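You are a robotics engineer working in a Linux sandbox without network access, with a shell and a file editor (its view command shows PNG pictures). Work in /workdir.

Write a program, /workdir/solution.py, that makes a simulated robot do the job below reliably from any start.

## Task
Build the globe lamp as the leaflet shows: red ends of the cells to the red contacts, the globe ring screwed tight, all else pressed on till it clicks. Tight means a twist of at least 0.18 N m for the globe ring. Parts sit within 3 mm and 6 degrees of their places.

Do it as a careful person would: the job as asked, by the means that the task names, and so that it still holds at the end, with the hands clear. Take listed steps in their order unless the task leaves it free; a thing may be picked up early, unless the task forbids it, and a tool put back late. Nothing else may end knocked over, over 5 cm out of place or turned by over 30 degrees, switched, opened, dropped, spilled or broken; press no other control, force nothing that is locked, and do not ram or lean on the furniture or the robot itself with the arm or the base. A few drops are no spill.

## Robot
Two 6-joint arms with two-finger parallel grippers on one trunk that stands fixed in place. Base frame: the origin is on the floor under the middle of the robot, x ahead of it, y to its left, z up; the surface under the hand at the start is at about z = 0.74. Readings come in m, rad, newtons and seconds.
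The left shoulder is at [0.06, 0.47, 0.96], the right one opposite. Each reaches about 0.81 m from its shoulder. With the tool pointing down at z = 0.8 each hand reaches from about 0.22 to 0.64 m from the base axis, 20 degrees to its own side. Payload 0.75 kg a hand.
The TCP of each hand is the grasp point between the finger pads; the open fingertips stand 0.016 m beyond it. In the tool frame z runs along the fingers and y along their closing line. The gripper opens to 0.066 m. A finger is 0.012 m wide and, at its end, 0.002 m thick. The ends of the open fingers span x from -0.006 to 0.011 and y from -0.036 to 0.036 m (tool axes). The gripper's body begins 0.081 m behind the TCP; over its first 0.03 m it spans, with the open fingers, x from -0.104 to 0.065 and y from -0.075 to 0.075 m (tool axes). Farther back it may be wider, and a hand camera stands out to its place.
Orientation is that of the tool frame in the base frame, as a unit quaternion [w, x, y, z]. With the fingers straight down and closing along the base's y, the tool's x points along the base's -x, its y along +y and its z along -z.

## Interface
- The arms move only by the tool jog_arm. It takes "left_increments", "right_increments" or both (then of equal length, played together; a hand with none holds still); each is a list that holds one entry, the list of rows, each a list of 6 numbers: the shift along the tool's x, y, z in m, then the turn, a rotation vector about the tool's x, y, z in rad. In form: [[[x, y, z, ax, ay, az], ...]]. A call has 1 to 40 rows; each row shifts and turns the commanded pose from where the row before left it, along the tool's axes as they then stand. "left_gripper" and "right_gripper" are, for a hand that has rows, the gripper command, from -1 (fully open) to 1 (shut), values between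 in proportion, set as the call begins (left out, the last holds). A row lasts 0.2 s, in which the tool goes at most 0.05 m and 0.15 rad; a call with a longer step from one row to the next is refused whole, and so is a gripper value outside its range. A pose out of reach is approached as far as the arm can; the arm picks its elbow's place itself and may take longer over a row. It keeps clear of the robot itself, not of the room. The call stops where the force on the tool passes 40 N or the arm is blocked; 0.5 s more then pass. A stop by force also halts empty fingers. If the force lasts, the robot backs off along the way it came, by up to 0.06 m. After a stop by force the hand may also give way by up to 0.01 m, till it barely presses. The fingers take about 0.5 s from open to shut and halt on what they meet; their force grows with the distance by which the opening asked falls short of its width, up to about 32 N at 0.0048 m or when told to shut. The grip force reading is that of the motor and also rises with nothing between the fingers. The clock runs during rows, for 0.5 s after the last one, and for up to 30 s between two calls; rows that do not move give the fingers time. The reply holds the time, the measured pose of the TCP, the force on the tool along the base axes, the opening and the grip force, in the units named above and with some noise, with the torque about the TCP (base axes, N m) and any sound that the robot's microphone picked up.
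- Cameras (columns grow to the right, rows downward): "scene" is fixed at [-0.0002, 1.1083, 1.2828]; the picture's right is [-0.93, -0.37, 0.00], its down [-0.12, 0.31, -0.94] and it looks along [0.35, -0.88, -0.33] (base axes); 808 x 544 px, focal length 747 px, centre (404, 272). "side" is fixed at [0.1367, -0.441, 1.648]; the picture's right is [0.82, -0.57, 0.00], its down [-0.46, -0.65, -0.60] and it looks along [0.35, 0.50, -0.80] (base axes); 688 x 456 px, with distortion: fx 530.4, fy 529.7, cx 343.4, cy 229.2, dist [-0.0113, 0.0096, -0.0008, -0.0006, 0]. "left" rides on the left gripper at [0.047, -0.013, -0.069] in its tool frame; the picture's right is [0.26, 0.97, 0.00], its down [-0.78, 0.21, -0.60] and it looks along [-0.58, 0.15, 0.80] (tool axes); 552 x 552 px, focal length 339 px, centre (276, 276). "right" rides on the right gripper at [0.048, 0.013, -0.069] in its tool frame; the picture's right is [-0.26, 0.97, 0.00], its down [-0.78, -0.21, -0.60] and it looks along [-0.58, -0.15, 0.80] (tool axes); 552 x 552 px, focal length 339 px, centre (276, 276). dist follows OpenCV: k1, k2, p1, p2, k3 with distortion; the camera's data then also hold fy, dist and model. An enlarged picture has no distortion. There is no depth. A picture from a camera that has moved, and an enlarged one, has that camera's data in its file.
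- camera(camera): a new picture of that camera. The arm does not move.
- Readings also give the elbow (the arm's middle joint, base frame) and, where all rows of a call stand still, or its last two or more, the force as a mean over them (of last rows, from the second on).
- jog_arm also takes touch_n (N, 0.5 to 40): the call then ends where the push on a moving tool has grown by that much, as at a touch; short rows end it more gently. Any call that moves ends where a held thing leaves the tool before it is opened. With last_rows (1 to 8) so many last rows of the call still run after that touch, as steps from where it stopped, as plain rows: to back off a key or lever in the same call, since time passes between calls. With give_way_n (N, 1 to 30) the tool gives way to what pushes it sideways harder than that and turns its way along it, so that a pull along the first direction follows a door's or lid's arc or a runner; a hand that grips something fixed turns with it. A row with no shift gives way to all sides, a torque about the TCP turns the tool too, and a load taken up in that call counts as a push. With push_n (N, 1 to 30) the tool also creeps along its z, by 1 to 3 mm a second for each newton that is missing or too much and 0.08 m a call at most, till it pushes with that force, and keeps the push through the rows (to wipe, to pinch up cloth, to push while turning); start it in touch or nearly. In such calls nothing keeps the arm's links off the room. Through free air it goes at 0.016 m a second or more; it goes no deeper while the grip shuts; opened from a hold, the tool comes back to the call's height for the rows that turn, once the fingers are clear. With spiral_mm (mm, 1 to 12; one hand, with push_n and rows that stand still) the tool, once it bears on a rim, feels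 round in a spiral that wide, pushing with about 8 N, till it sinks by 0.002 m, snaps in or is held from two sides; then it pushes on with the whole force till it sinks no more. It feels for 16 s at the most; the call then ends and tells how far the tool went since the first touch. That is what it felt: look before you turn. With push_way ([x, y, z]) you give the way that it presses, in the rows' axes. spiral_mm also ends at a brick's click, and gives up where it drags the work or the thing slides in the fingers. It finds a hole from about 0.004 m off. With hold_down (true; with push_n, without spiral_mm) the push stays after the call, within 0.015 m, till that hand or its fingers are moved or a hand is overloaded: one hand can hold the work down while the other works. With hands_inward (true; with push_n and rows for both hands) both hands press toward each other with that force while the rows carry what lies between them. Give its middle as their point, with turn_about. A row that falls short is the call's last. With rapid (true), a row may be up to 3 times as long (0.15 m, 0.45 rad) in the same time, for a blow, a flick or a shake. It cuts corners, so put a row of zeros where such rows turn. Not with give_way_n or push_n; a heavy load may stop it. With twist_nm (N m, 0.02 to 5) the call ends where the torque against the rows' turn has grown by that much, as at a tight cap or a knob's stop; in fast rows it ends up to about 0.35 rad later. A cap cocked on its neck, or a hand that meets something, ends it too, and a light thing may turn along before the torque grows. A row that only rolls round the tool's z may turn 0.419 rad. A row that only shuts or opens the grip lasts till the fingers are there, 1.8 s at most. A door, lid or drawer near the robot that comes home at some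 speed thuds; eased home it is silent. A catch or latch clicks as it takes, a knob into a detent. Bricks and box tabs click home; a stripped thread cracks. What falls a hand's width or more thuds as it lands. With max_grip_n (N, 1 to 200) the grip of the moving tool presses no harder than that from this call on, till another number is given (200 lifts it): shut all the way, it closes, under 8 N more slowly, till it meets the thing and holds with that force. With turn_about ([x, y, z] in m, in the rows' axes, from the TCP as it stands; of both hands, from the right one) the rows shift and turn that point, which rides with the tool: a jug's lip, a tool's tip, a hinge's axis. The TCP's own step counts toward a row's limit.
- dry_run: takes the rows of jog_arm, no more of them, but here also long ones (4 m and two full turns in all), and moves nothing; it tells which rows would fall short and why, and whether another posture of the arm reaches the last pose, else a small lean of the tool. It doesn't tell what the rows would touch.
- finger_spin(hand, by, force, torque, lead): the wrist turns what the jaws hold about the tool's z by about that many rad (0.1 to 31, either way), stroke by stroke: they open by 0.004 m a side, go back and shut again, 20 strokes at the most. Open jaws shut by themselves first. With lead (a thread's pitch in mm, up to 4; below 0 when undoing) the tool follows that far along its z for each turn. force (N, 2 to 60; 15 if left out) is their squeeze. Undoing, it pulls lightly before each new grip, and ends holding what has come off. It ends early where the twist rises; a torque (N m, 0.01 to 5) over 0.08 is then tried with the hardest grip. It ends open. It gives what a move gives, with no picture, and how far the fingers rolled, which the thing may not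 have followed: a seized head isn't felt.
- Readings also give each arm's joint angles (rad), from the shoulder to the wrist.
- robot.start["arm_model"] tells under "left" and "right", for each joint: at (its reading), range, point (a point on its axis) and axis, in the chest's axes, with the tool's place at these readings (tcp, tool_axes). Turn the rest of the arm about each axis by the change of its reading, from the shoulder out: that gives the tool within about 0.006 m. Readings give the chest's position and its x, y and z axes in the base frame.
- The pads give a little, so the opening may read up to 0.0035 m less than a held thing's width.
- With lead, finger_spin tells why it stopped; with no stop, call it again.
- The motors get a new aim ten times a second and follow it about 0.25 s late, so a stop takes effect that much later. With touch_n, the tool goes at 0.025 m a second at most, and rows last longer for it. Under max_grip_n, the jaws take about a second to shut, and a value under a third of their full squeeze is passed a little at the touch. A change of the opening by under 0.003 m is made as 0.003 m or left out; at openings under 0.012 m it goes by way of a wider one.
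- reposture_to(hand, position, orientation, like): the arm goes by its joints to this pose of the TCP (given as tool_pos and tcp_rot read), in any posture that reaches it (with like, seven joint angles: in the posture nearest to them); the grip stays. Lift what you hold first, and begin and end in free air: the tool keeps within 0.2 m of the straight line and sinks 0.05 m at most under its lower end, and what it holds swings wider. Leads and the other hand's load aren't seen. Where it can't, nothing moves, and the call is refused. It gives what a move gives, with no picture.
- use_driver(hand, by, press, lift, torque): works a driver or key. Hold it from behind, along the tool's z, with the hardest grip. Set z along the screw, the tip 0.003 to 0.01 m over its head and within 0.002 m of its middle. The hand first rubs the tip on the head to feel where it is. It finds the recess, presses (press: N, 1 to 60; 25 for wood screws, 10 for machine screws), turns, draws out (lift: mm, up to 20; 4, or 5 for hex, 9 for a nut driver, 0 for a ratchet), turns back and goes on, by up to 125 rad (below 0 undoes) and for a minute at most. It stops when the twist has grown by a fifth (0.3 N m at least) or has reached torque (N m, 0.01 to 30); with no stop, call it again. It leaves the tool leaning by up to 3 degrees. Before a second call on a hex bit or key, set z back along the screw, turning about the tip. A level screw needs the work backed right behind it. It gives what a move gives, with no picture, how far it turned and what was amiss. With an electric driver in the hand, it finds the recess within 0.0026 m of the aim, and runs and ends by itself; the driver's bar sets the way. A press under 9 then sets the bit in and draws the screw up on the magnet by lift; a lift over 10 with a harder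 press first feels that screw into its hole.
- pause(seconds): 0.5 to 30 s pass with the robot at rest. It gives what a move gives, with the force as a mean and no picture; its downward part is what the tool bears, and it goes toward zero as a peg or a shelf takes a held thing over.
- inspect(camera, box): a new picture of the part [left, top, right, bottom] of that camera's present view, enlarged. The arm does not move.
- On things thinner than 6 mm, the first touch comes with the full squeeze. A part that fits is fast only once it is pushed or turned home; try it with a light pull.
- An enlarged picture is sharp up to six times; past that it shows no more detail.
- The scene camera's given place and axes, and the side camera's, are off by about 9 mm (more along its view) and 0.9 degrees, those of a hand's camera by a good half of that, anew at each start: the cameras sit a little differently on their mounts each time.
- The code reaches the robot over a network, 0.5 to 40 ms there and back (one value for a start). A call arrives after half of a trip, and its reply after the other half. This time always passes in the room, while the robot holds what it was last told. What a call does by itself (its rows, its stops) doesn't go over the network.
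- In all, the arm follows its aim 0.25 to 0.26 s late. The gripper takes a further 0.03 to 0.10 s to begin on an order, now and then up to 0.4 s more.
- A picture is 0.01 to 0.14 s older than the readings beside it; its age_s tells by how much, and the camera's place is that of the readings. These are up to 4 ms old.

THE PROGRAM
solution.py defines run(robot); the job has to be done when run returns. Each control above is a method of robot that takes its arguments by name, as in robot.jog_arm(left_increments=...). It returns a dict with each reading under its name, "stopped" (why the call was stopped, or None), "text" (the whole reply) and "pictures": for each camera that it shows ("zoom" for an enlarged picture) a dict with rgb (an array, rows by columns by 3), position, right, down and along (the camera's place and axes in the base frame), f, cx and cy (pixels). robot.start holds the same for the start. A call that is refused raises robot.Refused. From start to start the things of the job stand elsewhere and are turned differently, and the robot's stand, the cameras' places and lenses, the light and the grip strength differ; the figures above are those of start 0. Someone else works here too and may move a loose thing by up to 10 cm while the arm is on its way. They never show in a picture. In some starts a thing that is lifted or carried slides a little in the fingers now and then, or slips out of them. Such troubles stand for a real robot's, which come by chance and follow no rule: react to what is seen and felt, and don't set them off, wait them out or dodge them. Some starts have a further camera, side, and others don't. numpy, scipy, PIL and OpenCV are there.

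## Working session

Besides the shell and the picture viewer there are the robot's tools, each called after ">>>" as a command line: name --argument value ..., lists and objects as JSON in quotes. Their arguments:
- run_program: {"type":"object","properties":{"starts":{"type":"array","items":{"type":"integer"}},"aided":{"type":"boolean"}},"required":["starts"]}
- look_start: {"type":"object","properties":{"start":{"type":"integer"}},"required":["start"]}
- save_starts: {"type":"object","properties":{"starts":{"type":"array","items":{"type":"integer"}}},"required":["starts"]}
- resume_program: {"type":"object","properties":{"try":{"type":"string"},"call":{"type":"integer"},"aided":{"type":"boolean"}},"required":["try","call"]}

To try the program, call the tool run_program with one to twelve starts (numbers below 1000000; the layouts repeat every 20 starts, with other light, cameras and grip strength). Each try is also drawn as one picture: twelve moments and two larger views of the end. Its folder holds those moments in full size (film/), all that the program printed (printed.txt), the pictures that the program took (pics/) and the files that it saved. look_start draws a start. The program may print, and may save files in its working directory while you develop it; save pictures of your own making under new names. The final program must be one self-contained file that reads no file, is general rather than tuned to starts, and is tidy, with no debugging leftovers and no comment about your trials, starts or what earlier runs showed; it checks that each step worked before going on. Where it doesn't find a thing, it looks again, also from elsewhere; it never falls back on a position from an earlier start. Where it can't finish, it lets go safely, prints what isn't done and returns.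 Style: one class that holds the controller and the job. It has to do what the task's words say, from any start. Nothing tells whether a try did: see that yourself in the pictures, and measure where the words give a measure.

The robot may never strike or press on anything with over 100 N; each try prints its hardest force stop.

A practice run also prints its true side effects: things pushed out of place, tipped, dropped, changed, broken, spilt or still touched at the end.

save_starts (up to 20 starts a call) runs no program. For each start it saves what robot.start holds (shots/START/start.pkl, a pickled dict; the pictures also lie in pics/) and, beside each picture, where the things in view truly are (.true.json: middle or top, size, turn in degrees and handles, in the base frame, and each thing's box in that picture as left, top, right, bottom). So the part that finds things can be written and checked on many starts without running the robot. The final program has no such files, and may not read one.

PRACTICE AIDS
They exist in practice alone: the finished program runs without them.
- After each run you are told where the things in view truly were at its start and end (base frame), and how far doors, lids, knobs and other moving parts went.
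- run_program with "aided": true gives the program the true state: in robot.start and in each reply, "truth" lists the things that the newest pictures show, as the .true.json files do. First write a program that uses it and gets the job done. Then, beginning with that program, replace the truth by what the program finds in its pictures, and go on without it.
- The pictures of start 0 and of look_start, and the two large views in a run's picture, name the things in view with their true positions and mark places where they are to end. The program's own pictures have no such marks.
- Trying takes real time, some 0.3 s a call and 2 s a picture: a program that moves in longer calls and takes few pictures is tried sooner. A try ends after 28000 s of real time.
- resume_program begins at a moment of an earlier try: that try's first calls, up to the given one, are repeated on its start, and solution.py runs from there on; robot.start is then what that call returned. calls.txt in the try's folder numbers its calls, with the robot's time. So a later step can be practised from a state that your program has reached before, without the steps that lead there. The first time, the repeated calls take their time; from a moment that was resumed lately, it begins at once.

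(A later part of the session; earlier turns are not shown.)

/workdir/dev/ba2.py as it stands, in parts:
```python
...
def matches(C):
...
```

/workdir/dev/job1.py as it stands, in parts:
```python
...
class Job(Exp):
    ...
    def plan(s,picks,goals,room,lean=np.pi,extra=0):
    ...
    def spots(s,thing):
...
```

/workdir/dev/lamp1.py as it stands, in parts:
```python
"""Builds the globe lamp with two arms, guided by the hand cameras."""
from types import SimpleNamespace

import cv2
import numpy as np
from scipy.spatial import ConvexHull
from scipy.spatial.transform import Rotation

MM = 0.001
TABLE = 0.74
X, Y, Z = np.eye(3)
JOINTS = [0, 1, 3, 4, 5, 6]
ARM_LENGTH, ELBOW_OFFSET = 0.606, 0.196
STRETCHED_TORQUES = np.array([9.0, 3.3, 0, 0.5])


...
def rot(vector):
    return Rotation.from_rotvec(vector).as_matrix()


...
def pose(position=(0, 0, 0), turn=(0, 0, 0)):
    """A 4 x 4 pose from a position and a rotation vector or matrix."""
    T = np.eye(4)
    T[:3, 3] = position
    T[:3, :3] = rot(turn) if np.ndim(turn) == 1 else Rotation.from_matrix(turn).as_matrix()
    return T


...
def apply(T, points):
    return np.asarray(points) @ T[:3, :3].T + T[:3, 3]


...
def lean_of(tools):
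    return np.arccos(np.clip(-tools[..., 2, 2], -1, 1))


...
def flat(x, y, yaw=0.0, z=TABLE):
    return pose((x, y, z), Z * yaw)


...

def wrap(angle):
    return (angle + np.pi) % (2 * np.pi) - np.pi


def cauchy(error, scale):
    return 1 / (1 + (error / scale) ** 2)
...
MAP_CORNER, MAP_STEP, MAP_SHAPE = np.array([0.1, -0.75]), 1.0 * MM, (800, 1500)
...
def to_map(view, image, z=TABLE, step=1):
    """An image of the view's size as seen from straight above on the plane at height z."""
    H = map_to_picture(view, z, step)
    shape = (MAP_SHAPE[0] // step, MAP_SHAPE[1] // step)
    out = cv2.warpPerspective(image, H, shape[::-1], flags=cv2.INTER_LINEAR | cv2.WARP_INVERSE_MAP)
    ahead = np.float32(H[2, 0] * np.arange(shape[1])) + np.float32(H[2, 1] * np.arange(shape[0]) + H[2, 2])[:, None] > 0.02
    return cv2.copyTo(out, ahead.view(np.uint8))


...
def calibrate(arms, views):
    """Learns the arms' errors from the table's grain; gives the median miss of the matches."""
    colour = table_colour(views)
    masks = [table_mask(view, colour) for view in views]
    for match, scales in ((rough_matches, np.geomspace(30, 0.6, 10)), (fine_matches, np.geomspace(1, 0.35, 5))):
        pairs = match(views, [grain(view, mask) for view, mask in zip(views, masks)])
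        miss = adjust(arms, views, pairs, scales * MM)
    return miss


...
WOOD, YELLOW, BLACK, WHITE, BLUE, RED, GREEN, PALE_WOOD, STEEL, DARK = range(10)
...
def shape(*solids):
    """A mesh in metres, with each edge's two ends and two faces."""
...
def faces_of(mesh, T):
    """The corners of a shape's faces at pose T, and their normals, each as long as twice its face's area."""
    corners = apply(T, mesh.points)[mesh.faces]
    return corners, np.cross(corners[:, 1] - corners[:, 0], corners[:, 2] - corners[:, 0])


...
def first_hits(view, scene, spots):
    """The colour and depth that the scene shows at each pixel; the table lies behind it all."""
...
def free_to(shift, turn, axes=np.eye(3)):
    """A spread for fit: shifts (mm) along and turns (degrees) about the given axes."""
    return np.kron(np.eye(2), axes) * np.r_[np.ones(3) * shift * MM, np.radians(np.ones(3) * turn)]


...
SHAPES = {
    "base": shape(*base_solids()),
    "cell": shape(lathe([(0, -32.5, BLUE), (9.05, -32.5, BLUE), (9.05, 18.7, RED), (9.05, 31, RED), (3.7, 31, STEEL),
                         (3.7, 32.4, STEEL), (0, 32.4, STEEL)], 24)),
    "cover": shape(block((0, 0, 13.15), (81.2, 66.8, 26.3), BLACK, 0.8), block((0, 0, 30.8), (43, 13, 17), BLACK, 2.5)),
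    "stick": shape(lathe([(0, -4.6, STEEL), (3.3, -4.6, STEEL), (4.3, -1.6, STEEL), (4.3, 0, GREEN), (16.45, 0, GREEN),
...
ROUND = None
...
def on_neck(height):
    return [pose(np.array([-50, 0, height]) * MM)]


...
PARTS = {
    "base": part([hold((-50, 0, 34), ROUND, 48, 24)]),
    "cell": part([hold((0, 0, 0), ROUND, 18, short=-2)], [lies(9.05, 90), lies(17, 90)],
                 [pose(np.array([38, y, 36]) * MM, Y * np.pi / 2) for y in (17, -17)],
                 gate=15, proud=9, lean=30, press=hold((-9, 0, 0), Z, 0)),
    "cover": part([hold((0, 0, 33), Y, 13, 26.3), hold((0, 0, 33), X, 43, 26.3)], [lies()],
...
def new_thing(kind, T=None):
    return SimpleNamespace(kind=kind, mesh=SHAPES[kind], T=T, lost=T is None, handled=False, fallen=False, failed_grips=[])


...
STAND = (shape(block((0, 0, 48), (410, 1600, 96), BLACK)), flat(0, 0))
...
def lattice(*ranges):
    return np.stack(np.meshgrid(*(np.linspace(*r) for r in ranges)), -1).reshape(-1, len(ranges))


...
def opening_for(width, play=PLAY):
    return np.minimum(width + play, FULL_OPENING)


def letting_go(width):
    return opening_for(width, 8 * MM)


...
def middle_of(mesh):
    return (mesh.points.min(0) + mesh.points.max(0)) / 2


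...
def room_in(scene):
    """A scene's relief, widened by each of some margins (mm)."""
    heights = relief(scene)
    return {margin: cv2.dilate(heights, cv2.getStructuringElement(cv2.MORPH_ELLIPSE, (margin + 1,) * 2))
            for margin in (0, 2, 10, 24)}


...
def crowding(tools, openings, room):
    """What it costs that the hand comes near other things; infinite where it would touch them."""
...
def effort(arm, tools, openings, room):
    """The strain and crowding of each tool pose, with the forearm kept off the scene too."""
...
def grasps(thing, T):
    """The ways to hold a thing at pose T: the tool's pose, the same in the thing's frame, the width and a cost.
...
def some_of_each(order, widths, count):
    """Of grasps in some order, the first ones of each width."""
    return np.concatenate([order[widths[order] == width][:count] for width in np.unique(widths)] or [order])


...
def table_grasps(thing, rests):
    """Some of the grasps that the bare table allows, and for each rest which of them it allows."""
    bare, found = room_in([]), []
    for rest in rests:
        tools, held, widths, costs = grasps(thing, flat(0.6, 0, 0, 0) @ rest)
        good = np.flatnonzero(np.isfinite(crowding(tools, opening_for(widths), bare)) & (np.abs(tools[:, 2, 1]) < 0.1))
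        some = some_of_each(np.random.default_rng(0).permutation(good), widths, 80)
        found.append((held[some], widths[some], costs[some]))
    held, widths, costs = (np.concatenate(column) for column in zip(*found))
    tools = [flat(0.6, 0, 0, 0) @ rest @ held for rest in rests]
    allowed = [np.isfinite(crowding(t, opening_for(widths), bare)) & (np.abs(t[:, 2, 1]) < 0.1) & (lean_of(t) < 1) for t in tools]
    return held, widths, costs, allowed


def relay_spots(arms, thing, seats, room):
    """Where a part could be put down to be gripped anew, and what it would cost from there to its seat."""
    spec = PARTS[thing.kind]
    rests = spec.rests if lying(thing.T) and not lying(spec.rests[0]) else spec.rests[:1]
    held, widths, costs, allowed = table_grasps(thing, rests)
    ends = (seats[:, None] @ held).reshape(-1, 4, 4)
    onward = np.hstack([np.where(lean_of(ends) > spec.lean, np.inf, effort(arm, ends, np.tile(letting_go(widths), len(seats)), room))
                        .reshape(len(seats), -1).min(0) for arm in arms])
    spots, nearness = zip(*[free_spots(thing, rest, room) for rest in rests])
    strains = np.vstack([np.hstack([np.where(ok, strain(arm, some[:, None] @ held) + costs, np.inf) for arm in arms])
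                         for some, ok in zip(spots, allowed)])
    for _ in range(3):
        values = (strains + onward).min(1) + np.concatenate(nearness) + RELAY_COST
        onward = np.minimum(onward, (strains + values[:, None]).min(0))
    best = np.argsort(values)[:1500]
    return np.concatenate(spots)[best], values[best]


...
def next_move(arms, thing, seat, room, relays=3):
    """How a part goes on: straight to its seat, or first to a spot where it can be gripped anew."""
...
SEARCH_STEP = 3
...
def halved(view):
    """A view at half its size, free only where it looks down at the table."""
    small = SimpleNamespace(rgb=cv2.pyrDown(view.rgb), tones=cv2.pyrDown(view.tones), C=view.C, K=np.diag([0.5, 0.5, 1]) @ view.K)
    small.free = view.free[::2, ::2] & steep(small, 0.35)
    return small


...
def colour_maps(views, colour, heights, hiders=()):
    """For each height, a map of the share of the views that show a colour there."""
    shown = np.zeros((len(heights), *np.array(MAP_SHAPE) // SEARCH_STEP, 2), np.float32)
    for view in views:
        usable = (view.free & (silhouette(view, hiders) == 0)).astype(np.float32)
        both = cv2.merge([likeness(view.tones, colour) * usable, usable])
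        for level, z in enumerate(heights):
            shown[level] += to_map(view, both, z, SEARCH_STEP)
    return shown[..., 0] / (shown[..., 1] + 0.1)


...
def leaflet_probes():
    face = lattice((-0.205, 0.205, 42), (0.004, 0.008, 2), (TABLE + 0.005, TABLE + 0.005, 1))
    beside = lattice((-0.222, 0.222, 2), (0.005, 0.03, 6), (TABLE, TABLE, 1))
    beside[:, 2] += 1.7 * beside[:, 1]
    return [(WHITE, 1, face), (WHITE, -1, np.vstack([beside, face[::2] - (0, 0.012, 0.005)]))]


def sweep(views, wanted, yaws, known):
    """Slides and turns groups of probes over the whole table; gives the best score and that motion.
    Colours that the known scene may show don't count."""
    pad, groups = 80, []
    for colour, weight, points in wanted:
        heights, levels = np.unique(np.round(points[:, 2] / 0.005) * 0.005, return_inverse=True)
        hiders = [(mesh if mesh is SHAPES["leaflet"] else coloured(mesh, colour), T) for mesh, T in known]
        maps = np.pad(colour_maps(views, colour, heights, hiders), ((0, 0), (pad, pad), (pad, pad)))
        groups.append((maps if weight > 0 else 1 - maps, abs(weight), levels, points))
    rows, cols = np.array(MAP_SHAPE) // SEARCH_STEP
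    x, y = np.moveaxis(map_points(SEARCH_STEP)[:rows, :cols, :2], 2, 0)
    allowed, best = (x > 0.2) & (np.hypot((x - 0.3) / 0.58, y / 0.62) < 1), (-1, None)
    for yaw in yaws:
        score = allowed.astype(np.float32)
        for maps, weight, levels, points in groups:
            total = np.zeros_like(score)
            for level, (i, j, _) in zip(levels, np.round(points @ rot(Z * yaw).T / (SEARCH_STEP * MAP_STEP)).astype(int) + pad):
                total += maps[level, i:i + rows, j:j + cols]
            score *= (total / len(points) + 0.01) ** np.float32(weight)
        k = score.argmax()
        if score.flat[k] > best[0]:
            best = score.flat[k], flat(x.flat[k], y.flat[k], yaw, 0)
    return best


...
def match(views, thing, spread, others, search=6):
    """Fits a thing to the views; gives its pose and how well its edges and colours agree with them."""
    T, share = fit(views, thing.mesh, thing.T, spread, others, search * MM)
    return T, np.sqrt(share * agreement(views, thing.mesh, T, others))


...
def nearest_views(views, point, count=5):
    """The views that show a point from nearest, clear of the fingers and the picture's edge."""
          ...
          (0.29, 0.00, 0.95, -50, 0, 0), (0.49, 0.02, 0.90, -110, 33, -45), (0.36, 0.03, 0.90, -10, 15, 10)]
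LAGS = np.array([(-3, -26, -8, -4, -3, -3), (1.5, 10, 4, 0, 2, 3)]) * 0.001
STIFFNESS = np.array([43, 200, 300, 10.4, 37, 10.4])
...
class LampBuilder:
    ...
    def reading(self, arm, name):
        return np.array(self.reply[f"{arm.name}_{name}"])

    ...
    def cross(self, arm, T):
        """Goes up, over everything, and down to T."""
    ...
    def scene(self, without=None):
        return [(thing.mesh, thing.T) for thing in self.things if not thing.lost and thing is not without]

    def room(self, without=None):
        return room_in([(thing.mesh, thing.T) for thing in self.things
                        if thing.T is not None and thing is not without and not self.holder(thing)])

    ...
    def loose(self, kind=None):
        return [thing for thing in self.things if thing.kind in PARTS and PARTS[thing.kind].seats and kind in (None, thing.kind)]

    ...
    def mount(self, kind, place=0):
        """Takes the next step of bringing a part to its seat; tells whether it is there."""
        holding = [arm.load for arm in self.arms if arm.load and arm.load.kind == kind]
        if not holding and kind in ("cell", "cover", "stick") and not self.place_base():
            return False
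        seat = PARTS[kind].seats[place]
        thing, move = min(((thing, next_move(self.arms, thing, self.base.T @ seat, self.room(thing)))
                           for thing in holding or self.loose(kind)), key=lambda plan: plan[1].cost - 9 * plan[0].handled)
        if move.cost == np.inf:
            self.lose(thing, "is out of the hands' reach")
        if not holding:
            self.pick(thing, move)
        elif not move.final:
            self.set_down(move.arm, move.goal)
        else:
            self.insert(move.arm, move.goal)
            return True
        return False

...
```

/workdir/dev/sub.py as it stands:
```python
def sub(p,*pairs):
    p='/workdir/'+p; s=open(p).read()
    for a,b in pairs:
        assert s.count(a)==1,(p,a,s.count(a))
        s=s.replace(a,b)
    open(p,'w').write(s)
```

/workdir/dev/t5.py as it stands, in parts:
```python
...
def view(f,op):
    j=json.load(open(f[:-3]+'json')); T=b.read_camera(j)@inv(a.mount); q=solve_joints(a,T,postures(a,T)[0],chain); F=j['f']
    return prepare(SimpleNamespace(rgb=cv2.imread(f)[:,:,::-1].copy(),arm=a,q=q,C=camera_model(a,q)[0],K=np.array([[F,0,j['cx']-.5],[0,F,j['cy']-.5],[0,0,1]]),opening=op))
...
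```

```bash
cd /workdir; cat src/c_mesh.py; cat dev/build.sh
```

```text
# ---------------------------------------------------------------- shapes (sizes in mm)

WOOD, YELLOW, BLACK, WHITE, BLUE, RED, GREEN, PALE_WOOD, STEEL, DARK = range(10)
PALETTE = np.array([(115, 70, 45), (185, 135, 10), (36, 33, 31), (165, 160, 162), (35, 75, 130), (145, 20, 25),
                    (30, 72, 30), (140, 90, 52), (80, 72, 65), (24, 22, 22)], np.float32)


def lathe(profile, sides=40):
    """A solid of revolution about z; profile rows (radius, z, colour) run anticlockwise round its section."""
    profile = np.array(profile, float)
    angle = np.arange(sides) * 2 * np.pi / sides
    points = np.dstack([np.outer(profile[:, 0], np.cos(angle)), np.outer(profile[:, 0], np.sin(angle)),
                        np.outer(profile[:, 1], np.ones(sides))]).reshape(-1, 3)
    a = np.arange(len(points))
    b = a - a % sides + (a + 1) % sides
    c, d = (a + sides) % len(points), (b + sides) % len(points)
    return points, np.vstack([np.c_[a, b, d], np.c_[a, d, c]]), np.tile(np.repeat(profile[:, 2], sides), 2)


def hull(points, colour):
    solid = ConvexHull(points)
    faces, corners = solid.simplices.copy(), solid.points[solid.simplices]
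    inward = (np.cross(corners[:, 1] - corners[:, 0], corners[:, 2] - corners[:, 0]) * solid.equations[:, :3]).sum(1) < 0
    faces[inward] = faces[inward, ::-1]
    return solid.points, faces, np.full(len(faces), colour)


def block(centre, size, colour, radius=0.0):
    """A box whose edges are rounded by the radius."""
    signs = np.array([(x, y, z) for x in (-1, 1) for y in (-1, 1) for z in (-1, 1)])
    bulge = unit(np.abs(signs[1:] + 1)) * radius if radius else np.zeros((1, 3))
    return hull((signs[:, None] * (np.array(size) / 2 - radius + bulge)).reshape(-1, 3) + centre, colour)


def moved(solid, T):
    return (apply(T, solid[0]),) + solid[1:]


def shape(*solids):
    """A mesh in metres, with each edge's two ends and two faces."""
    offsets = np.cumsum([0] + [len(solid[0]) for solid in solids])
    points = np.vstack([solid[0] for solid in solids]) * MM
    faces = np.vstack([solid[1] + offset for solid, offset in zip(solids, offsets)])
    ends = np.sort(np.dstack([faces, np.roll(faces, 1, 1)]).reshape(-1, 2), axis=1)
    order = np.lexsort(ends.T).reshape(-1, 2)
    return SimpleNamespace(points=points, faces=faces, colours=np.concatenate([s[2] for s in solids]).astype(int),
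                           ends=ends[order[:, 0]], sides=order // 3)


def joined(first, second, T):
    """One shape made of two, the second at pose T in the first one's frame."""
    return shape((first.points / MM, first.faces, first.colours),
                 (apply(T, second.points) / MM, second.faces, second.colours))


def faces_of(mesh, T):
    """The corners of a shape's faces at pose T, and their normals, each as long as twice its face's area."""
    corners = apply(T, mesh.points)[mesh.faces]
    return corners, np.cross(corners[:, 1] - corners[:, 0], corners[:, 2] - corners[:, 0])


def finger_solids(side):
    blade = [(-2, 0, 15.6), (9, 0, 15.6), (-2, 2.2, 15.6), (9, 2.2, 15.6), (-17, 4, -27), (-17, 14, -27),
             (21, 5, -39), (22.5, 25, -39)]
    root = [(-17, 4, -27), (-17, 14, -27), (-37, 9, -81), (-37, 42, -81), (21, 5, -37), (22, 30, -37),
            (28, 5, -46), (28, 42, -46), (32, 9, -81), (32, 42, -81)]
    return [hull(np.array(points) * (1, side, 1), DARK) for points in (blade, root)]


FINGERS = {side: shape(*finger_solids(side)) for side in (1, -1)}


# ---------------------------------------------------------------- fitting shapes to pictures
# A scene is a list of (shape, pose).

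def tones(rgb):
    """Two colour ratios and a brightness, on a log scale."""
    r, g, b = np.moveaxis(np.log(np.asarray(rgb, np.float32) + 14), -1, 0)
    return np.stack([r - g, 0.7 * (g - b), 0.2 * (r + g + b)], -1)


def tints(rgb):
    """Two colour differences and a brightness; unlike the tones, they leave blurred edges in place."""
    return np.asarray(rgb, np.float32) @ np.float32([(1, 0, 0.2), (-1, 0.7, 0.2), (0, -0.7, 0.2)])


TONES = tones(PALETTE)


def fingers_of(view):
    tool = view.C @ inv(camera_mount(view.arm))
    return [(FINGERS[side], tool @ pose(Y * side * view.opening / 2)) for side in (1, -1)]


def drawn(view, mesh, T):
    """A shape's pixels and depths, and which of its faces look at the camera."""
    pixels, depth = project(view, apply(T, mesh.points))
    a, b, c = pixels[mesh.faces].transpose(1, 0, 2)
    area = (b - a)[:, 0] * (c - a)[:, 1] - (b - a)[:, 1] * (c - a)[:, 0]
    return pixels, depth, area < -1e-6


def silhouette(view, scene):
    mask = np.zeros(view.rgb.shape[:2], np.uint8)
    for mesh, T in scene:
        pixels, depth, front = drawn(view, mesh, T)
        for face in mesh.faces[front & (depth[mesh.faces].max(1) > 0.002)]:
            cv2.fillConvexPoly(mask, np.round(pixels[face]).astype(np.int32), 1)
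    return mask


def clear_of(view, scene):
    return cv2.dilate(silhouette(view, scene), np.ones((9, 9), np.uint8)) == 0


def first_hits(view, scene, spots):
    """The colour and depth that the scene shows at each pixel; the table lies behind it all."""
    colours, nearness = np.full(len(spots), WOOD), np.full(len(spots), 1e-3)
    spots = np.c_[spots, np.ones(len(spots))]
    for mesh, T in scene:
        pixels, depth, front = drawn(view, mesh, T)
        corners = pixels[mesh.faces]
        front &= (depth[mesh.faces].min(1) > 0.002) & (corners.max(1) > spots[:, :2].min(0)).all(1)
        front &= (corners.min(1) < spots[:, :2].max(0)).all(1)
        if front.any():
            share = spots @ inv(np.dstack([corners[front], np.ones((front.sum(), 3))]))
            near = (share / depth[mesh.faces[front]][:, None]).sum(2) * (share.min(2) > -1e-6)
            closer = near.max(0) > nearness
            colours[closer] = mesh.colours[front][near.argmax(0)][closer]
            nearness = np.maximum(nearness, near.max(0))
    return colours, 1 / nearness


def mirroring(view, mesh, T):
    """Which faces of a shape are wide, black and seen at such a slant that they mirror the table."""
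    corners, normals = faces_of(mesh, T)
    slant = (unit(normals) * unit(view.C[:3, 3] - corners.mean(1))).sum(1)
    return (mesh.colours == BLACK) & (np.linalg.norm(normals, axis=1) > (30 * MM) ** 2) & (slant > 0.02) & (slant < 0.25)


def edge_points(view, mesh, T):
    """Evenly spaced points on a shape's outline and colour edges in the free part of a view, with their normals."""
    pixels, depth, front = drawn(view, mesh, T)
    facing, colours = front[mesh.sides], mesh.colours[mesh.sides]
    shown = (facing[:, 0] != facing[:, 1]) | (facing[:, 0] & (colours[:, 0] != colours[:, 1]))
    edges = mesh.ends[shown & ~mirroring(view, mesh, T)[mesh.sides].any(1)]
    edges = edges[depth[edges].min(1) > 0.015]
    along = pixels[edges[:, 1]] - pixels[edges[:, 0]]
    length = np.r_[0, np.cumsum(np.linalg.norm(along, axis=1) + 1e-9)]
    index = np.interp(np.arange(0.5, length[-1], 2.5), length, np.arange(len(length)))
    part, index = index % 1, index.astype(int)
    shares = np.c_[1 - part, part] / depth[edges[index]]
    points = (mesh.points[edges[index]] * shares[..., None]).sum(1) / shares.sum(1)[:, None]
    spots = project(view, apply(T, points))[0].astype(int)
    keep = (spots > 4).all(1) & (spots < np.array(view.rgb.shape[1::-1]) - 5).all(1)
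    keep[keep] = view.free[spots[keep, 1], spots[keep, 0]]
    return points[keep], unit(along[index[keep]])[:, ::-1] * (1, -1)


def outline(view, mesh, T, others, count=200):
    """Points on a shape's visible colour edges, with their normals in the picture and the colours on both sides."""
    points, normals = edge_points(view, mesh, T)
    spots, depth = project(view, apply(T, points))
    keep, colours = np.zeros(len(points), bool), np.zeros((3, len(points)), int)
    for some in np.array_split(np.argsort(np.arange(len(points)) * 0.618034 % 1), len(points) // 250 + 1):
        if len(some) and keep.sum() < count:
            probes = np.vstack([spots[some] + shift * normals[some] for shift in (-1.6, 0, 1.6)])
            colours[:, some], nearest = (x.reshape(3, -1) for x in first_hits(view, [(mesh, T), *others], probes))
            contrast = np.linalg.norm(TONES[colours[2, some]] - TONES[colours[0, some]], axis=1)
            keep[some] = (nearest[1] > depth[some] - 1.5 * MM) & (contrast > 0.1)
    return points[keep], normals[keep], colours[::2, keep]


def edge_strengths(image, spots, normals, steps, offsets):
    """How much of the expected colour step the picture shows at each offset along each normal."""
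    total = 0
    for sideways in (-1, 0, 1):
        line = (spots + sideways * normals[:, ::-1] * (1, -1))[:, None] + normals[:, None] * offsets[:, None]
        after, before = (cv2.remap(image, (line + s * normals[:, None]).astype(np.float32), None,
                                   cv2.INTER_LINEAR, borderMode=cv2.BORDER_REPLICATE) for s in (1, -1))
        total = total + ((after - before) * steps[:, None]).sum(2) / 3
    return np.maximum(total / (steps ** 2).sum(1)[:, None], 0)


def edge_terms(view, T, contour, blur):
    """For each outline point the way to the picture's edge (px), its weight, and its derivative by T."""
    points, normals, (behind, ahead) = contour
    image, palette = (view.tones, TONES) if blur > 2 else (view.tints, tints(PALETTE))
    world = apply(T, points)
    spots, depth = project(view, world)
    offsets = np.arange(-3 * blur - 2, 3 * blur + 2.1, 0.5)
    strength = edge_strengths(image, spots, normals, palette[ahead] - palette[behind], offsets)
    before, middle, after = strength[:, :-2], strength[:, 1:-1], strength[:, 2:]
    peak = offsets[1:-1] + 0.25 * (before - after) / np.minimum(before - 2 * middle + after, -1e-6)
    vote = ((middle > before) & (middle >= after)) * np.minimum(middle / 0.35, 1) ** 2 * middle ** 0.5
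    vote = vote * np.exp(-0.5 * (peak / blur) ** 2)
    slope = normals @ view.C[:3, :2].T * view.K[0, 0] - ((spots - view.K[:2, 2]) * normals).sum(1)[:, None] * view.C[:3, 2]
    slope /= depth[:, None]
    return ((vote * peak).sum(1) / (vote.sum(1) + 1e-9), vote.sum(1) / (vote.sum(1) + 0.08),
            np.c_[slope, np.cross(world - T[:3, 3], slope)])


def fit(views, mesh, T, spread, others=(), search=6 * MM):
    """Moves a shape from pose T onto its edges in the views. The spread says how far it may go, as a
    6 x 6 factor of the covariance of its twist. Gives the pose and the share of the outline that was found."""
    guess, prior = T, inv(spread @ spread.T)
    sizes = [view.K[0, 0] / max(project(view, T[:3, 3])[1], 0.07) for view in views]
    found = np.zeros(0)
    for blur in np.geomspace(search, 0.2 * MM, 5):
        contours = [outline(view, mesh, T, others) for view in views]
        for _ in range(4):
            H, g, found = prior.copy(), prior @ gap(guess, T), np.zeros(0)
            for view, contour, size in zip(views, contours, sizes):
                if len(contour[0]) >= 10:
                    pixels = max(blur * size, 0.9)
                    way, weight, J = edge_terms(view, T, contour, pixels)
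                    found = np.r_[found, weight > 0.5]
                    weight = weight * min(1, 60 / len(way)) / pixels ** 2
                    H, g = H + (J.T * weight) @ J, g + (J.T * weight) @ way
            T = nudged(T, np.linalg.solve(H, g))
    return T, found.mean() if len(found) >= 40 else 0.0


def free_to(shift, turn, axes=np.eye(3)):
    """A spread for fit: shifts (mm) along and turns (degrees) about the given axes."""
    return np.kron(np.eye(2), axes) * np.r_[np.ones(3) * shift * MM, np.radians(np.ones(3) * turn)]


def prepare(view):
    """Adds a view's colour tones, balanced on the table's colour, and where the fingers leave it free."""
    balanced = cv2.GaussianBlur(view.rgb, (0, 0), 0.6) * (PALETTE[WOOD] / view.arm.table_colour)
    view.tones, view.tints = tones(balanced), tints(balanced)
    view.free = clear_of(view, fingers_of(view))
    return view
cd /workdir && cat src/a_geom.py src/b_calib.py src/c_mesh.py src/d_parts.py src/e_plan.py src/f_find.py src/g_job.py > dev/lamp1.py
```

```bash
cd /workdir/dev; python3 -m pyflakes lamp1.py 2>&1 | head; cat > unused.py <<'E'
import ast,re,collections
src=open('/workdir/dev/lamp1.py').read(); t=ast.parse(src)
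loads=collections.Counter()
for n in ast.walk(t):
    if isinstance(n,ast.Name) and isinstance(n.ctx,ast.Load): loads[n.id]+=1
    if isinstance(n,ast.Attribute) and isinstance(n.ctx,ast.Load): loads[n.attr]+=1
for n in ast.walk(t):
    if isinstance(n,ast.FunctionDef):
        if not loads[n.name]: print('unused def',n.name)
        l={x.id for x in ast.walk(n) if isinstance(x,ast.Name) and isinstance(x.ctx,ast.Load)}
        for a in n.args.args:
            if a.arg not in l: print('unused arg',n.name,a.arg)
        for x in ast.walk(n):
            if isinstance(x,ast.Name) and isinstance(x.ctx,ast.Store) and x.id not in l and x.id!='_': print('unused var',n.name,x.id)
    if isinstance(n,ast.Attribute) and isinstance(n.ctx,ast.Store) and not loads[n.attr]: print('unused attr',n.attr)
    if isinstance(n,ast.Call) and getattr(n.func,'id','')=='SimpleNamespace':
        for k in n.keywords:
            if not loads[k.arg]: print('unused field',k.arg)
tops={n.name for n in t.body if isinstance(n,ast.FunctionDef)}
for n in t.body:
    if isinstance(n,ast.Assign):
        for x in ast.walk(n.targets[0]):
            if isinstance(x,ast.Name) and not loads[x.id]: print('unused const',x.id)
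for n in ast.walk(t):
    if isinstance(n,ast.FunctionDef):
        sh={x.id for x in ast.walk(n) if isinstance(x,ast.Name) and isinstance(x.ctx,ast.Store)}|{a.arg for a in n.args.args}
        if sh&tops: print('shadow',n.name,sh&tops)
E
python3 unused.py; cd ../src; awk 'length>120{print FILENAME":"FNR": "$0}' [a-g]_*.py; sed -n 150,172p a_geom.py
```

```text
python3.13: No module named pyflakes
unused def wrap
unused def run
unused def __init__
shadow to_map {'shape'}
shadow calibrate {'match'}
shadow edge_points {'part'}
shadow outline {'probes'}
shadow edge_strengths {'line'}
shadow colour_maps {'level'}
shadow sweep {'level'}
shadow stroke {'twists'}
b_calib.py:43:     ahead = np.float32(H[2, 0] * np.arange(shape[1])) + np.float32(H[2, 1] * np.arange(shape[0]) + H[2, 2])[:, None] > 0.02
c_mesh.py:25:     inward = (np.cross(corners[:, 1] - corners[:, 0], corners[:, 2] - corners[:, 0]) * solid.equations[:, :3]).sum(1) < 0
c_mesh.py:140:     return (mesh.colours == BLACK) & (np.linalg.norm(normals, axis=1) > (30 * MM) ** 2) & (slant > 0.02) & (slant < 0.25)
c_mesh.py:199:     slope = normals @ view.C[:3, :2].T * view.K[0, 0] - ((spots - view.K[:2, 2]) * normals).sum(1)[:, None] * view.C[:3, 2]
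d_parts.py:58:     """Where the pads go, along which axis they close (any, if ROUND), how wide the part is there, the height of what lies
d_parts.py:100:     return SimpleNamespace(kind=kind, mesh=SHAPES[kind], T=T, lost=T is None, handled=False, fallen=False, failed_grips=[])
e_plan.py:26: BODY_POINTS = np.vstack([lattice((-40, 40, 4), (-75, 75, 7), (-111, -81, 2)), lattice((42, 66, 2), (-24, 24, 3), (-85, -62, 2)),
e_plan.py:69:     faces = np.vstack([corners[normals[:, 2] > 1e-9] for entry in scene + [STAND] for corners, normals in [faces_of(*entry)]])
e_plan.py:254:     allowed = [np.isfinite(crowding(t, opening_for(widths), bare)) & (np.abs(t[:, 2, 1]) < 0.1) & (lean_of(t) < 1) for t in tools]
e_plan.py:264:     onward = np.hstack([np.where(lean_of(ends) > spec.lean, np.inf, effort(arm, ends, np.tile(letting_go(widths), len(seats)), room))
f_find.py:17:     small = SimpleNamespace(rgb=cv2.pyrDown(view.rgb), tones=cv2.pyrDown(view.tones), C=view.C, K=np.diag([0.5, 0.5, 1]) @ view.K)
f_find.py:53:         groups.append((colour, shares[colour] / shares.sum(), (faces * random.dirichlet((1, 1, 1), count)[..., None]).sum(1)))
f_find.py:84:             for level, (i, j, _) in zip(levels, np.round(points @ rot(Z * yaw).T / (SEARCH_STEP * MAP_STEP)).astype(int) + pad):
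f_find.py:124:     """Fits a thing that may have shifted by so many mm. It is taken to have gone farther only if that fits clearly better."""
f_find.py:161:     return match(nearest_views(views, apply(T, middle_of(mesh))), SimpleNamespace(mesh=mesh, T=T), spread, others, search)
g_job.py:82:         read = pose(self.reading(arm, "tool_pos"), Rotation.from_quat(np.roll(self.reading(arm, "tcp_rot"), -1)).as_matrix())
g_job.py:343:         score, motion = sweep([halved(view) for view in views], leaflet_probes(), np.radians(np.arange(-150, -30, 2)), [])
g_job.py:521:         return [thing for thing in self.things if thing.kind in PARTS and PARTS[thing.kind].seats and kind in (None, thing.kind)]
g_job.py:544:                            for thing in holding or self.loose(kind)), key=lambda plan: plan[1].cost - 9 * plan[0].handled)
g_job.py:562:         T, quality = max((match([view], new_thing("ring", self.base.T @ on_neck(height)[0]), free_to([0.3, 0.3, 3], 0.5),
g_job.py:563:                                 self.scene(), 2) for height in (last / MM, *range(35, 101, 13))), key=lambda found: found[1])
    return C, np.hstack([np.eye(6, 3), twists(np.eye(2, 3), arm.shoulder, C[:3, 3]), joints,
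                         joints[:, 1:5] * weight_torques(T, axes, points), np.kron(np.eye(2), T[:3, :3])])


def solve_joints(arm, T, q, model=true_chain):
    """Joint angles near q that put the tool at T, or None."""
    q = np.array(q, float)
    for _ in range(40):
        now, axes, points = model(arm, q)
        error = gap(T, now)
        if np.abs(error).max() < 2e-6:
            return q
        J = twists(axes, points, now[:3, 3])
        step = np.linalg.solve(J.T @ J + 1e-7 * np.eye(6), J.T @ error)
        q += step / max(1, np.abs(step).max() / 0.4)
    return None


def postures(arm, tools):
    """The elbow-up joint angles for a stack of tool poses, and each wrist's distance from the shoulder."""
    e = arm.errors
    mount = rot(np.r_[e[3:5], 0])
    closing, along = tools[..., :3, 1] @ mount, tools[..., :3, 2] @ mount
```

```bash
cd /workdir/dev; cp lamp1.py lamp_pretidy.py; python3 - <<'E'
from sub import sub
sub('src/a_geom.py',('''def wrap(angle):
    return (angle + np.pi) % (2 * np.pi) - np.pi


''',''),
('''"""Builds the globe lamp with two arms, guided by the hand cameras."""
''','''"""Builds the globe lamp with two arms, guided by the hand cameras.

The hands first look over the table. Its grain tells how far the arms really are from their readings, and models of
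the parts, fitted to the same pictures, tell where the parts lie. The base is brought within easy reach. Then each
part is picked up, checked in the fingers, let down on its seat, and pressed or screwed home.

The functions do the geometry, the seeing and the planning; LampBuilder holds the controller and the job.
"""
'''),
('''JOINTS = [0, 1, 3, 4, 5, 6]
''','''JOINTS = [0, 1, 3, 4, 5, 6]  # which of an arm's seven readings belong to joints that move
'''),
('''STRETCHED_TORQUES = np.array([9.0, 3.3, 0, 0.5])
''','''STRETCHED_TORQUES = np.array([9.0, 3.3, 0, 0.5])  # of an outstretched arm's weight, on its second to fifth joint
'''))
sub('src/b_calib.py',('''    shape = (MAP_SHAPE[0] // step, MAP_SHAPE[1] // step)
    out = cv2.warpPerspective(image, H, shape[::-1], flags=cv2.INTER_LINEAR | cv2.WARP_INVERSE_MAP)
    ahead = np.float32(H[2, 0] * np.arange(shape[1])) + np.float32(H[2, 1] * np.arange(shape[0]) + H[2, 2])[:, None] > 0.02
    return cv2.copyTo(out, ahead.view(np.uint8))
''','''    rows, cols = MAP_SHAPE[0] // step, MAP_SHAPE[1] // step
    out = cv2.warpPerspective(image, H, (cols, rows), flags=cv2.INTER_LINEAR | cv2.WARP_INVERSE_MAP)
    depth = np.float32(H[2, 0] * np.arange(cols)) + np.float32(H[2, 1] * np.arange(rows) + H[2, 2])[:, None]
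    return cv2.copyTo(out, (depth > 0.02).view(np.uint8))
'''),('''    for match, scales in ((rough_matches, np.geomspace(30, 0.6, 10)), (fine_matches, np.geomspace(1, 0.35, 5))):
        pairs = match(views,''','''    for matches, scales in ((rough_matches, np.geomspace(30, 0.6, 10)), (fine_matches, np.geomspace(1, 0.35, 5))):
        pairs = matches(views,'''))
sub('src/c_mesh.py',('''    inward = (np.cross(corners[:, 1] - corners[:, 0], corners[:, 2] - corners[:, 0]) * solid.equations[:, :3]).sum(1) < 0
''','''    normals = np.cross(corners[:, 1] - corners[:, 0], corners[:, 2] - corners[:, 0])
    inward = (normals * solid.equations[:, :3]).sum(1) < 0
'''),('''    return (mesh.colours == BLACK) & (np.linalg.norm(normals, axis=1) > (30 * MM) ** 2) & (slant > 0.02) & (slant < 0.25)
''','''    wide = np.linalg.norm(normals, axis=1) > (30 * MM) ** 2
    return wide & (mesh.colours == BLACK) & (slant > 0.02) & (slant < 0.25)
'''),('''    slope = normals @ view.C[:3, :2].T * view.K[0, 0] - ((spots - view.K[:2, 2]) * normals).sum(1)[:, None] * view.C[:3, 2]
    slope /= depth[:, None]
''','''    outward = ((spots - view.K[:2, 2]) * normals).sum(1)
    slope = (normals @ view.C[:3, :2].T * view.K[0, 0] - outward[:, None] * view.C[:3, 2]) / depth[:, None]
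'''),('''    part, index = index % 1, index.astype(int)
    shares = np.c_[1 - part, part] / depth[edges[index]]
''','''    fraction, index = index % 1, index.astype(int)
    shares = np.c_[1 - fraction, fraction] / depth[edges[index]]
'''),('''            probes = np.vstack([spots[some] + shift * normals[some] for shift in (-1.6, 0, 1.6)])
            colours[:, some], nearest = (x.reshape(3, -1) for x in first_hits(view, [(mesh, T), *others], probes))
''','''            across = np.vstack([spots[some] + shift * normals[some] for shift in (-1.6, 0, 1.6)])
            colours[:, some], nearest = (x.reshape(3, -1) for x in first_hits(view, [(mesh, T), *others], across))
'''),('''        line = (spots + sideways''','''        track = (spots + sideways'''),('''cv2.remap(image, (line + s *''','''cv2.remap(image, (track + s *'''))
sub('src/d_parts.py',('''    """Where the pads go, along which axis they close (any, if ROUND), how wide the part is there, the height of what lies
    below them, and how far they stay short of the point."""
''','''    """Where the pads go, along which axis they close (any, if ROUND), how wide the part is there, the height of what
    lies below them, and how far they stay short of the point."""
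'''),('''    return SimpleNamespace(kind=kind, mesh=SHAPES[kind], T=T, lost=T is None, handled=False, fallen=False, failed_grips=[])
''','''    """What is known of a thing: its pose T, whether that is lost, and what has happened to it."""
    return SimpleNamespace(kind=kind, mesh=SHAPES[kind], T=T, lost=T is None,
                           handled=False, fallen=False, failed_grips=[])
'''))
sub('src/e_plan.py',('''(-111, -81, 2)), lattice((42, 66, 2), (-24, 24, 3), (-85, -62, 2)),
''','''(-111, -81, 2)),
                         lattice((42, 66, 2), (-24, 24, 3), (-85, -62, 2)),
'''),('''    faces = np.vstack([corners[normals[:, 2] > 1e-9] for entry in scene + [STAND] for corners, normals in [faces_of(*entry)]])
''','''    surfaces = [faces_of(mesh, T) for mesh, T in scene + [STAND]]
    faces = np.vstack([corners[normals[:, 2] > 1e-9] for corners, normals in surfaces])
'''),('''    bare, found = room_in([]), []
    for rest in rests:
        tools, held, widths, costs = grasps(thing, flat(0.6, 0, 0, 0) @ rest)
        good = np.flatnonzero(np.isfinite(crowding(tools, opening_for(widths), bare)) & (np.abs(tools[:, 2, 1]) < 0.1))
        some = some_of_each(np.random.default_rng(0).permutation(good), widths, 80)
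        found.append((held[some], widths[some], costs[some]))
    held, widths, costs = (np.concatenate(column) for column in zip(*found))
    tools = [flat(0.6, 0, 0, 0) @ rest @ held for rest in rests]
    allowed = [np.isfinite(crowding(t, opening_for(widths), bare)) & (np.abs(t[:, 2, 1]) < 0.1) & (lean_of(t) < 1) for t in tools]
    return held, widths, costs, allowed
''','''    def square(tools, widths):
        return np.isfinite(crowding(tools, opening_for(widths), bare)) & (np.abs(tools[:, 2, 1]) < 0.1)

    bare, found, rests = room_in([]), [], [flat(0.6, 0, 0, 0) @ rest for rest in rests]
    for rest in rests:
        tools, held, widths, costs = grasps(thing, rest)
        some = some_of_each(np.random.default_rng(0).permutation(np.flatnonzero(square(tools, widths))), widths, 80)
        found.append((held[some], widths[some], costs[some]))
    held, widths, costs = (np.concatenate(column) for column in zip(*found))
    return held, widths, costs, [square(rest @ held, widths) & (lean_of(rest @ held) < 1) for rest in rests]
'''),('''    ends = (seats[:, None] @ held).reshape(-1, 4, 4)
    onward = np.hstack([np.where(lean_of(ends) > spec.lean, np.inf, effort(arm, ends, np.tile(letting_go(widths), len(seats)), room))
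''','''    ends, openings = (seats[:, None] @ held).reshape(-1, 4, 4), np.tile(letting_go(widths), len(seats))
    onward = np.hstack([np.where(lean_of(ends) > spec.lean, np.inf, effort(arm, ends, openings, room))
'''))
sub('src/f_find.py',('''    small = SimpleNamespace(rgb=cv2.pyrDown(view.rgb), tones=cv2.pyrDown(view.tones), C=view.C, K=np.diag([0.5, 0.5, 1]) @ view.K)
''','''    small = SimpleNamespace(rgb=cv2.pyrDown(view.rgb), tones=cv2.pyrDown(view.tones), C=view.C,
                            K=np.diag([0.5, 0.5, 1]) @ view.K)
'''),('''        groups.append((colour, shares[colour] / shares.sum(), (faces * random.dirichlet((1, 1, 1), count)[..., None]).sum(1)))
''','''        points = (faces * random.dirichlet((1, 1, 1), count)[..., None]).sum(1)
        groups.append((colour, shares[colour] / shares.sum(), points))
'''),('''        for level, z in enumerate(heights):
            shown[level] +=''','''        for layer, z in enumerate(heights):
            shown[layer] +='''),
('''        heights, levels = np.unique(''','''        heights, layers = np.unique('''),
('''abs(weight), levels, points))''','''abs(weight), layers, points))'''),
('''        for maps, weight, levels, points in groups:
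            total = np.zeros_like(score)
            for level, (i, j, _) in zip(levels, np.round(points @ rot(Z * yaw).T / (SEARCH_STEP * MAP_STEP)).astype(int) + pad):
                total += maps[level, i:i + rows, j:j + cols]
''','''        for maps, weight, layers, points in groups:
            total = np.zeros_like(score)
            shifts = np.round(points @ rot(Z * yaw).T / (SEARCH_STEP * MAP_STEP)).astype(int) + pad
            for layer, (i, j, _) in zip(layers, shifts):
                total += maps[layer, i:i + rows, j:j + cols]
'''),('''    """Fits a thing that may have shifted by so many mm. It is taken to have gone farther only if that fits clearly better."""
''','''    """Fits a thing that may have shifted by so many mm, or farther if that fits clearly better."""
'''),('''    return match(nearest_views(views, apply(T, middle_of(mesh))), SimpleNamespace(mesh=mesh, T=T), spread, others, search)
''','''    near = nearest_views(views, apply(T, middle_of(mesh)))
    return match(near, SimpleNamespace(mesh=mesh, T=T), spread, others, search)
'''))
sub('src/g_job.py',('''        read = pose(self.reading(arm, "tool_pos"), Rotation.from_quat(np.roll(self.reading(arm, "tcp_rot"), -1)).as_matrix())
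''','''        turn = Rotation.from_quat(np.roll(self.reading(arm, "tcp_rot"), -1))
        read = pose(self.reading(arm, "tool_pos"), turn.as_matrix())
'''),('''        score, motion = sweep([halved(view) for view in views], leaflet_probes(), np.radians(np.arange(-150, -30, 2)), [])
''','''        facing_robot = np.radians(np.arange(-150, -30, 2))
        score, motion = sweep([halved(view) for view in views], leaflet_probes(), facing_robot, [])
'''),('''        return [thing for thing in self.things if thing.kind in PARTS and PARTS[thing.kind].seats and kind in (None, thing.kind)]
''','''        """The parts that are still to be mounted."""
        return [thing for thing in self.things
                if thing.kind in PARTS and PARTS[thing.kind].seats and kind in (None, thing.kind)]
'''),('''        thing, move = min(((thing, next_move(self.arms, thing, self.base.T @ seat, self.room(thing)))
                           for thing in holding or self.loose(kind)), key=lambda plan: plan[1].cost - 9 * plan[0].handled)
''','''        plans = [(thing, next_move(self.arms, thing, self.base.T @ seat, self.room(thing)))
                 for thing in holding or self.loose(kind)]
        thing, move = min(plans, key=lambda plan: plan[1].cost - 9 * plan[0].handled)
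'''),('''        T, quality = max((match([view], new_thing("ring", self.base.T @ on_neck(height)[0]), free_to([0.3, 0.3, 3], 0.5),
                                self.scene(), 2) for height in (last / MM, *range(35, 101, 13))), key=lambda found: found[1])
''','''        guesses = [new_thing("ring", self.base.T @ on_neck(height)[0]) for height in (last / MM, *range(35, 101, 13))]
        T, quality = max((match([view], guess, free_to([0.3, 0.3, 3], 0.5), self.scene(), 2) for guess in guesses),
                         key=lambda found: found[1])
'''),('''LAGS = np.array(''','''# For each joint: by how much its aim leads it as it turns back or on (rad), its stiffness (N m / rad), its least step.
LAGS = np.array('''))
E
sh build.sh; python3 unused.py; awk 'length>120' lamp1.py; grep -n "on_neck" lamp1.py | cut -c1-150; sed -n '/^# Where the left hand/,/^class LampBuilder/p' lamp1.py
```

```text
unused def run
unused def __init__
shadow stroke {'twists'}
673:def on_neck(height):
707:                  [lies(16.2, 100.6)], on_neck(30), 24,
709:    "globe": part([hold((0, 0, 17), ROUND, 42, 8.3)], [lies(), lies(24.7, 92.8)], on_neck(37.1), 24,
711:    "ring": part([hold((0, 0, 8), ROUND, 58)], [lies()], on_neck(36.2), 24, gate=69, proud=60, lean=12),
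712:    "hat": part([hold((0, 0, 7), ROUND, 54)], [lies()], on_neck(108.7), 2,
1818:        guesses = [new_thing("ring", self.base.T @ on_neck(height)[0]) for height in (last / MM, *range(35, 101, 13))]
1845:        ring = new_thing("ring", self.base.T @ on_neck(34)[0])
1864:                self.base.mesh = joined(self.base.mesh, ring.mesh, on_neck(RING_HOME / MM)[0])
# Where the left hand looks over the table (the right one mirrors it): x, y, z, then yaw, lean and its way in degrees.
SURVEY = [(0.27, 0.50, 1.00, 0, 0, 0), (0.40, 0.42, 0.95, 70, 15, -90), (0.46, 0.42, 0.91, -100, 20, 60),
          (0.50, 0.32, 0.98, -10, 5, 180), (0.28, 0.30, 0.90, 20, 18, 160), (0.45, 0.22, 0.89, -140, 25, -20),
          (0.27, 0.15, 1.02, 0, 8, 150), (0.46, 0.12, 0.97, 0, 8, -60), (0.36, 0.08, 0.89, 60, 22, -110),
          (0.29, 0.00, 0.95, -50, 0, 0), (0.49, 0.02, 0.90, -110, 33, -45), (0.36, 0.03, 0.90, -10, 15, 10)]
# For each joint: by how much its aim leads it as it turns back or on (rad), its stiffness (N m / rad), its least step.
LAGS = np.array([(-3, -26, -8, -4, -3, -3), (1.5, 10, 4, 0, 2, 3)]) * 0.001
STIFFNESS = np.array([43, 200, 300, 10.4, 37, 10.4])
LEAST_MOVE = np.array([0.6, 1.5, 1.5, 1.5, 1.5, 4]) * 0.001
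ORIGIN = np.zeros(3)
EASY_REACH = 0.58
GOOD_MATCH = 0.45
LIGHT_PUSH, STEADY_PUSH, FIRM_PUSH = 14, 19, 34
SEAT_SHIFTS = [pose(np.array([x, y, 0]) * 1.6 * MM) for x, y in ((0, 0), (0, 0), (1, 0), (0, 1), (-1, 0), (0, -1))]
TIGHT_TWIST, AMPLE_TWIST, WRIST_ROLL = 0.21, 0.28, 2.65


class Trouble(Exception):
    """A step went wrong, and has to be tried anew."""


def slip_of(arm):
    """How far the pads have slid and turned on the load since it was gripped, in the tool's axes."""
    return gap(inv(arm.first_held) @ arm.held @ pose(PAD), pose(PAD))


def unswung(arm):
    """The tool's pose on its load once the table has turned that back in the fingers."""
    slip = slip_of(arm)
    return arm.first_held @ pose(PAD + slip[:3], np.clip(slip[3:], -0.1, 0.1)) @ pose(-PAD)


def aloft(arm, T, height):
    """A tool pose raised to a height, and drawn in so far that a nearly straight arm needn't stretch for it."""
    high = raised(T, max(height - T[2, 3], 0))
    excess = postures(arm, high)[1] - max(postures(arm, T)[1], EASY_REACH)
    return pose(unit((arm.shoulder - T[:3, 3]) * (1, 1, 0)) * np.clip(excess, 0, 0.02)) @ high


def survey_poses(arm):
    return [downward((x, y * arm.side, z), *np.radians([yaw * arm.side, lean, towards * arm.side]))
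            for x, y, z, yaw, lean, towards in SURVEY]


class LampBuilder:
```

```bash
cd /workdir/runs; for d in 03[1-7]_* 040_*; do [ -f $d/log.txt ] && echo "$d $(grep 'ring height' $d/log.txt | awk 'NR==1||NR%2==1{printf "%s ", $5}')"; done; grep -l -i "crack" */log.txt
```

```text
031_start34 36.1 34.6 32.9 31.2 30.1 
031_start43 35.4 34.6 32.9 31.2 30.4 
031_start44 36.0 34.6 33.0 31.2 30.1 
031_start45 35.8 34.6 32.8 31.1 30.1 
031_start46 36.5 34.5 32.8 31.1 30.1 
031_start47 
032_start33 37.1 35.0 33.3 31.8 30.5 
033_start47 35.8 34.5 32.9 31.2 30.3 
033_start49 36.0 34.3 32.7 31.0 30.1 
033_start53 35.3 34.2 32.5 30.8 29.8 
033_start57 
033_start58 35.9 34.7 33.0 31.3 30.3 
033_start59 36.2 34.6 33.1 31.3 30.4 
034_start57 36.1 34.4 32.6 30.9 30.3 
034_start61 42.2 43.0 
034_start62 36.6 35.0 33.2 31.5 30.6 
034_start68 36.1 34.7 33.0 31.3 30.2 
034_start70 36.3 35.0 33.4 31.6 30.7 
034_start78 
035_start61 36.4 34.6 32.9 31.2 30.2 
035_start68 36.1 34.6 33.0 31.3 30.2 
035_start78 36.5 34.5 32.9 31.2 30.3 
035_start79 36.4 34.7 33.0 31.3 30.4 
035_start80 37.1 34.5 32.8 31.1 30.4 
035_start81 35.9 34.3 32.8 31.0 30.1 
036_start82 
036_start83 37.3 34.5 32.7 31.1 30.1 
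036_start84 36.9 34.7 33.0 31.3 30.3 
036_start85 
036_start86 35.2 34.3 32.6 30.9 29.9 
036_start87 36.3 34.6 33.0 31.4 30.2 
037_start82 36.3 34.4 32.7 31.0 30.1 
037_start85 36.1 34.9 33.1 31.5 30.7 
037_start88 36.8 34.7 33.1 31.4 30.3 
037_start89 35.5 34.6 33.0 31.0 30.0 
037_start90 36.0 34.4 32.8 31.3 30.1 
037_start91 36.8 34.9 33.2 31.3 30.4 
040_start92 37.0 34.8 33.1 31.2 30.5 
040_start93 37.2 35.0 33.2 31.6 30.8 
040_start94 36.4 34.6 33.0 31.2 30.2 
040_start95 36.3 34.8 33.4 31.5 30.3 
040_start96 36.3 34.6 33.0 31.4 30.3 
040_start97 36.3 34.8 33.1 31.3 30.1 
```

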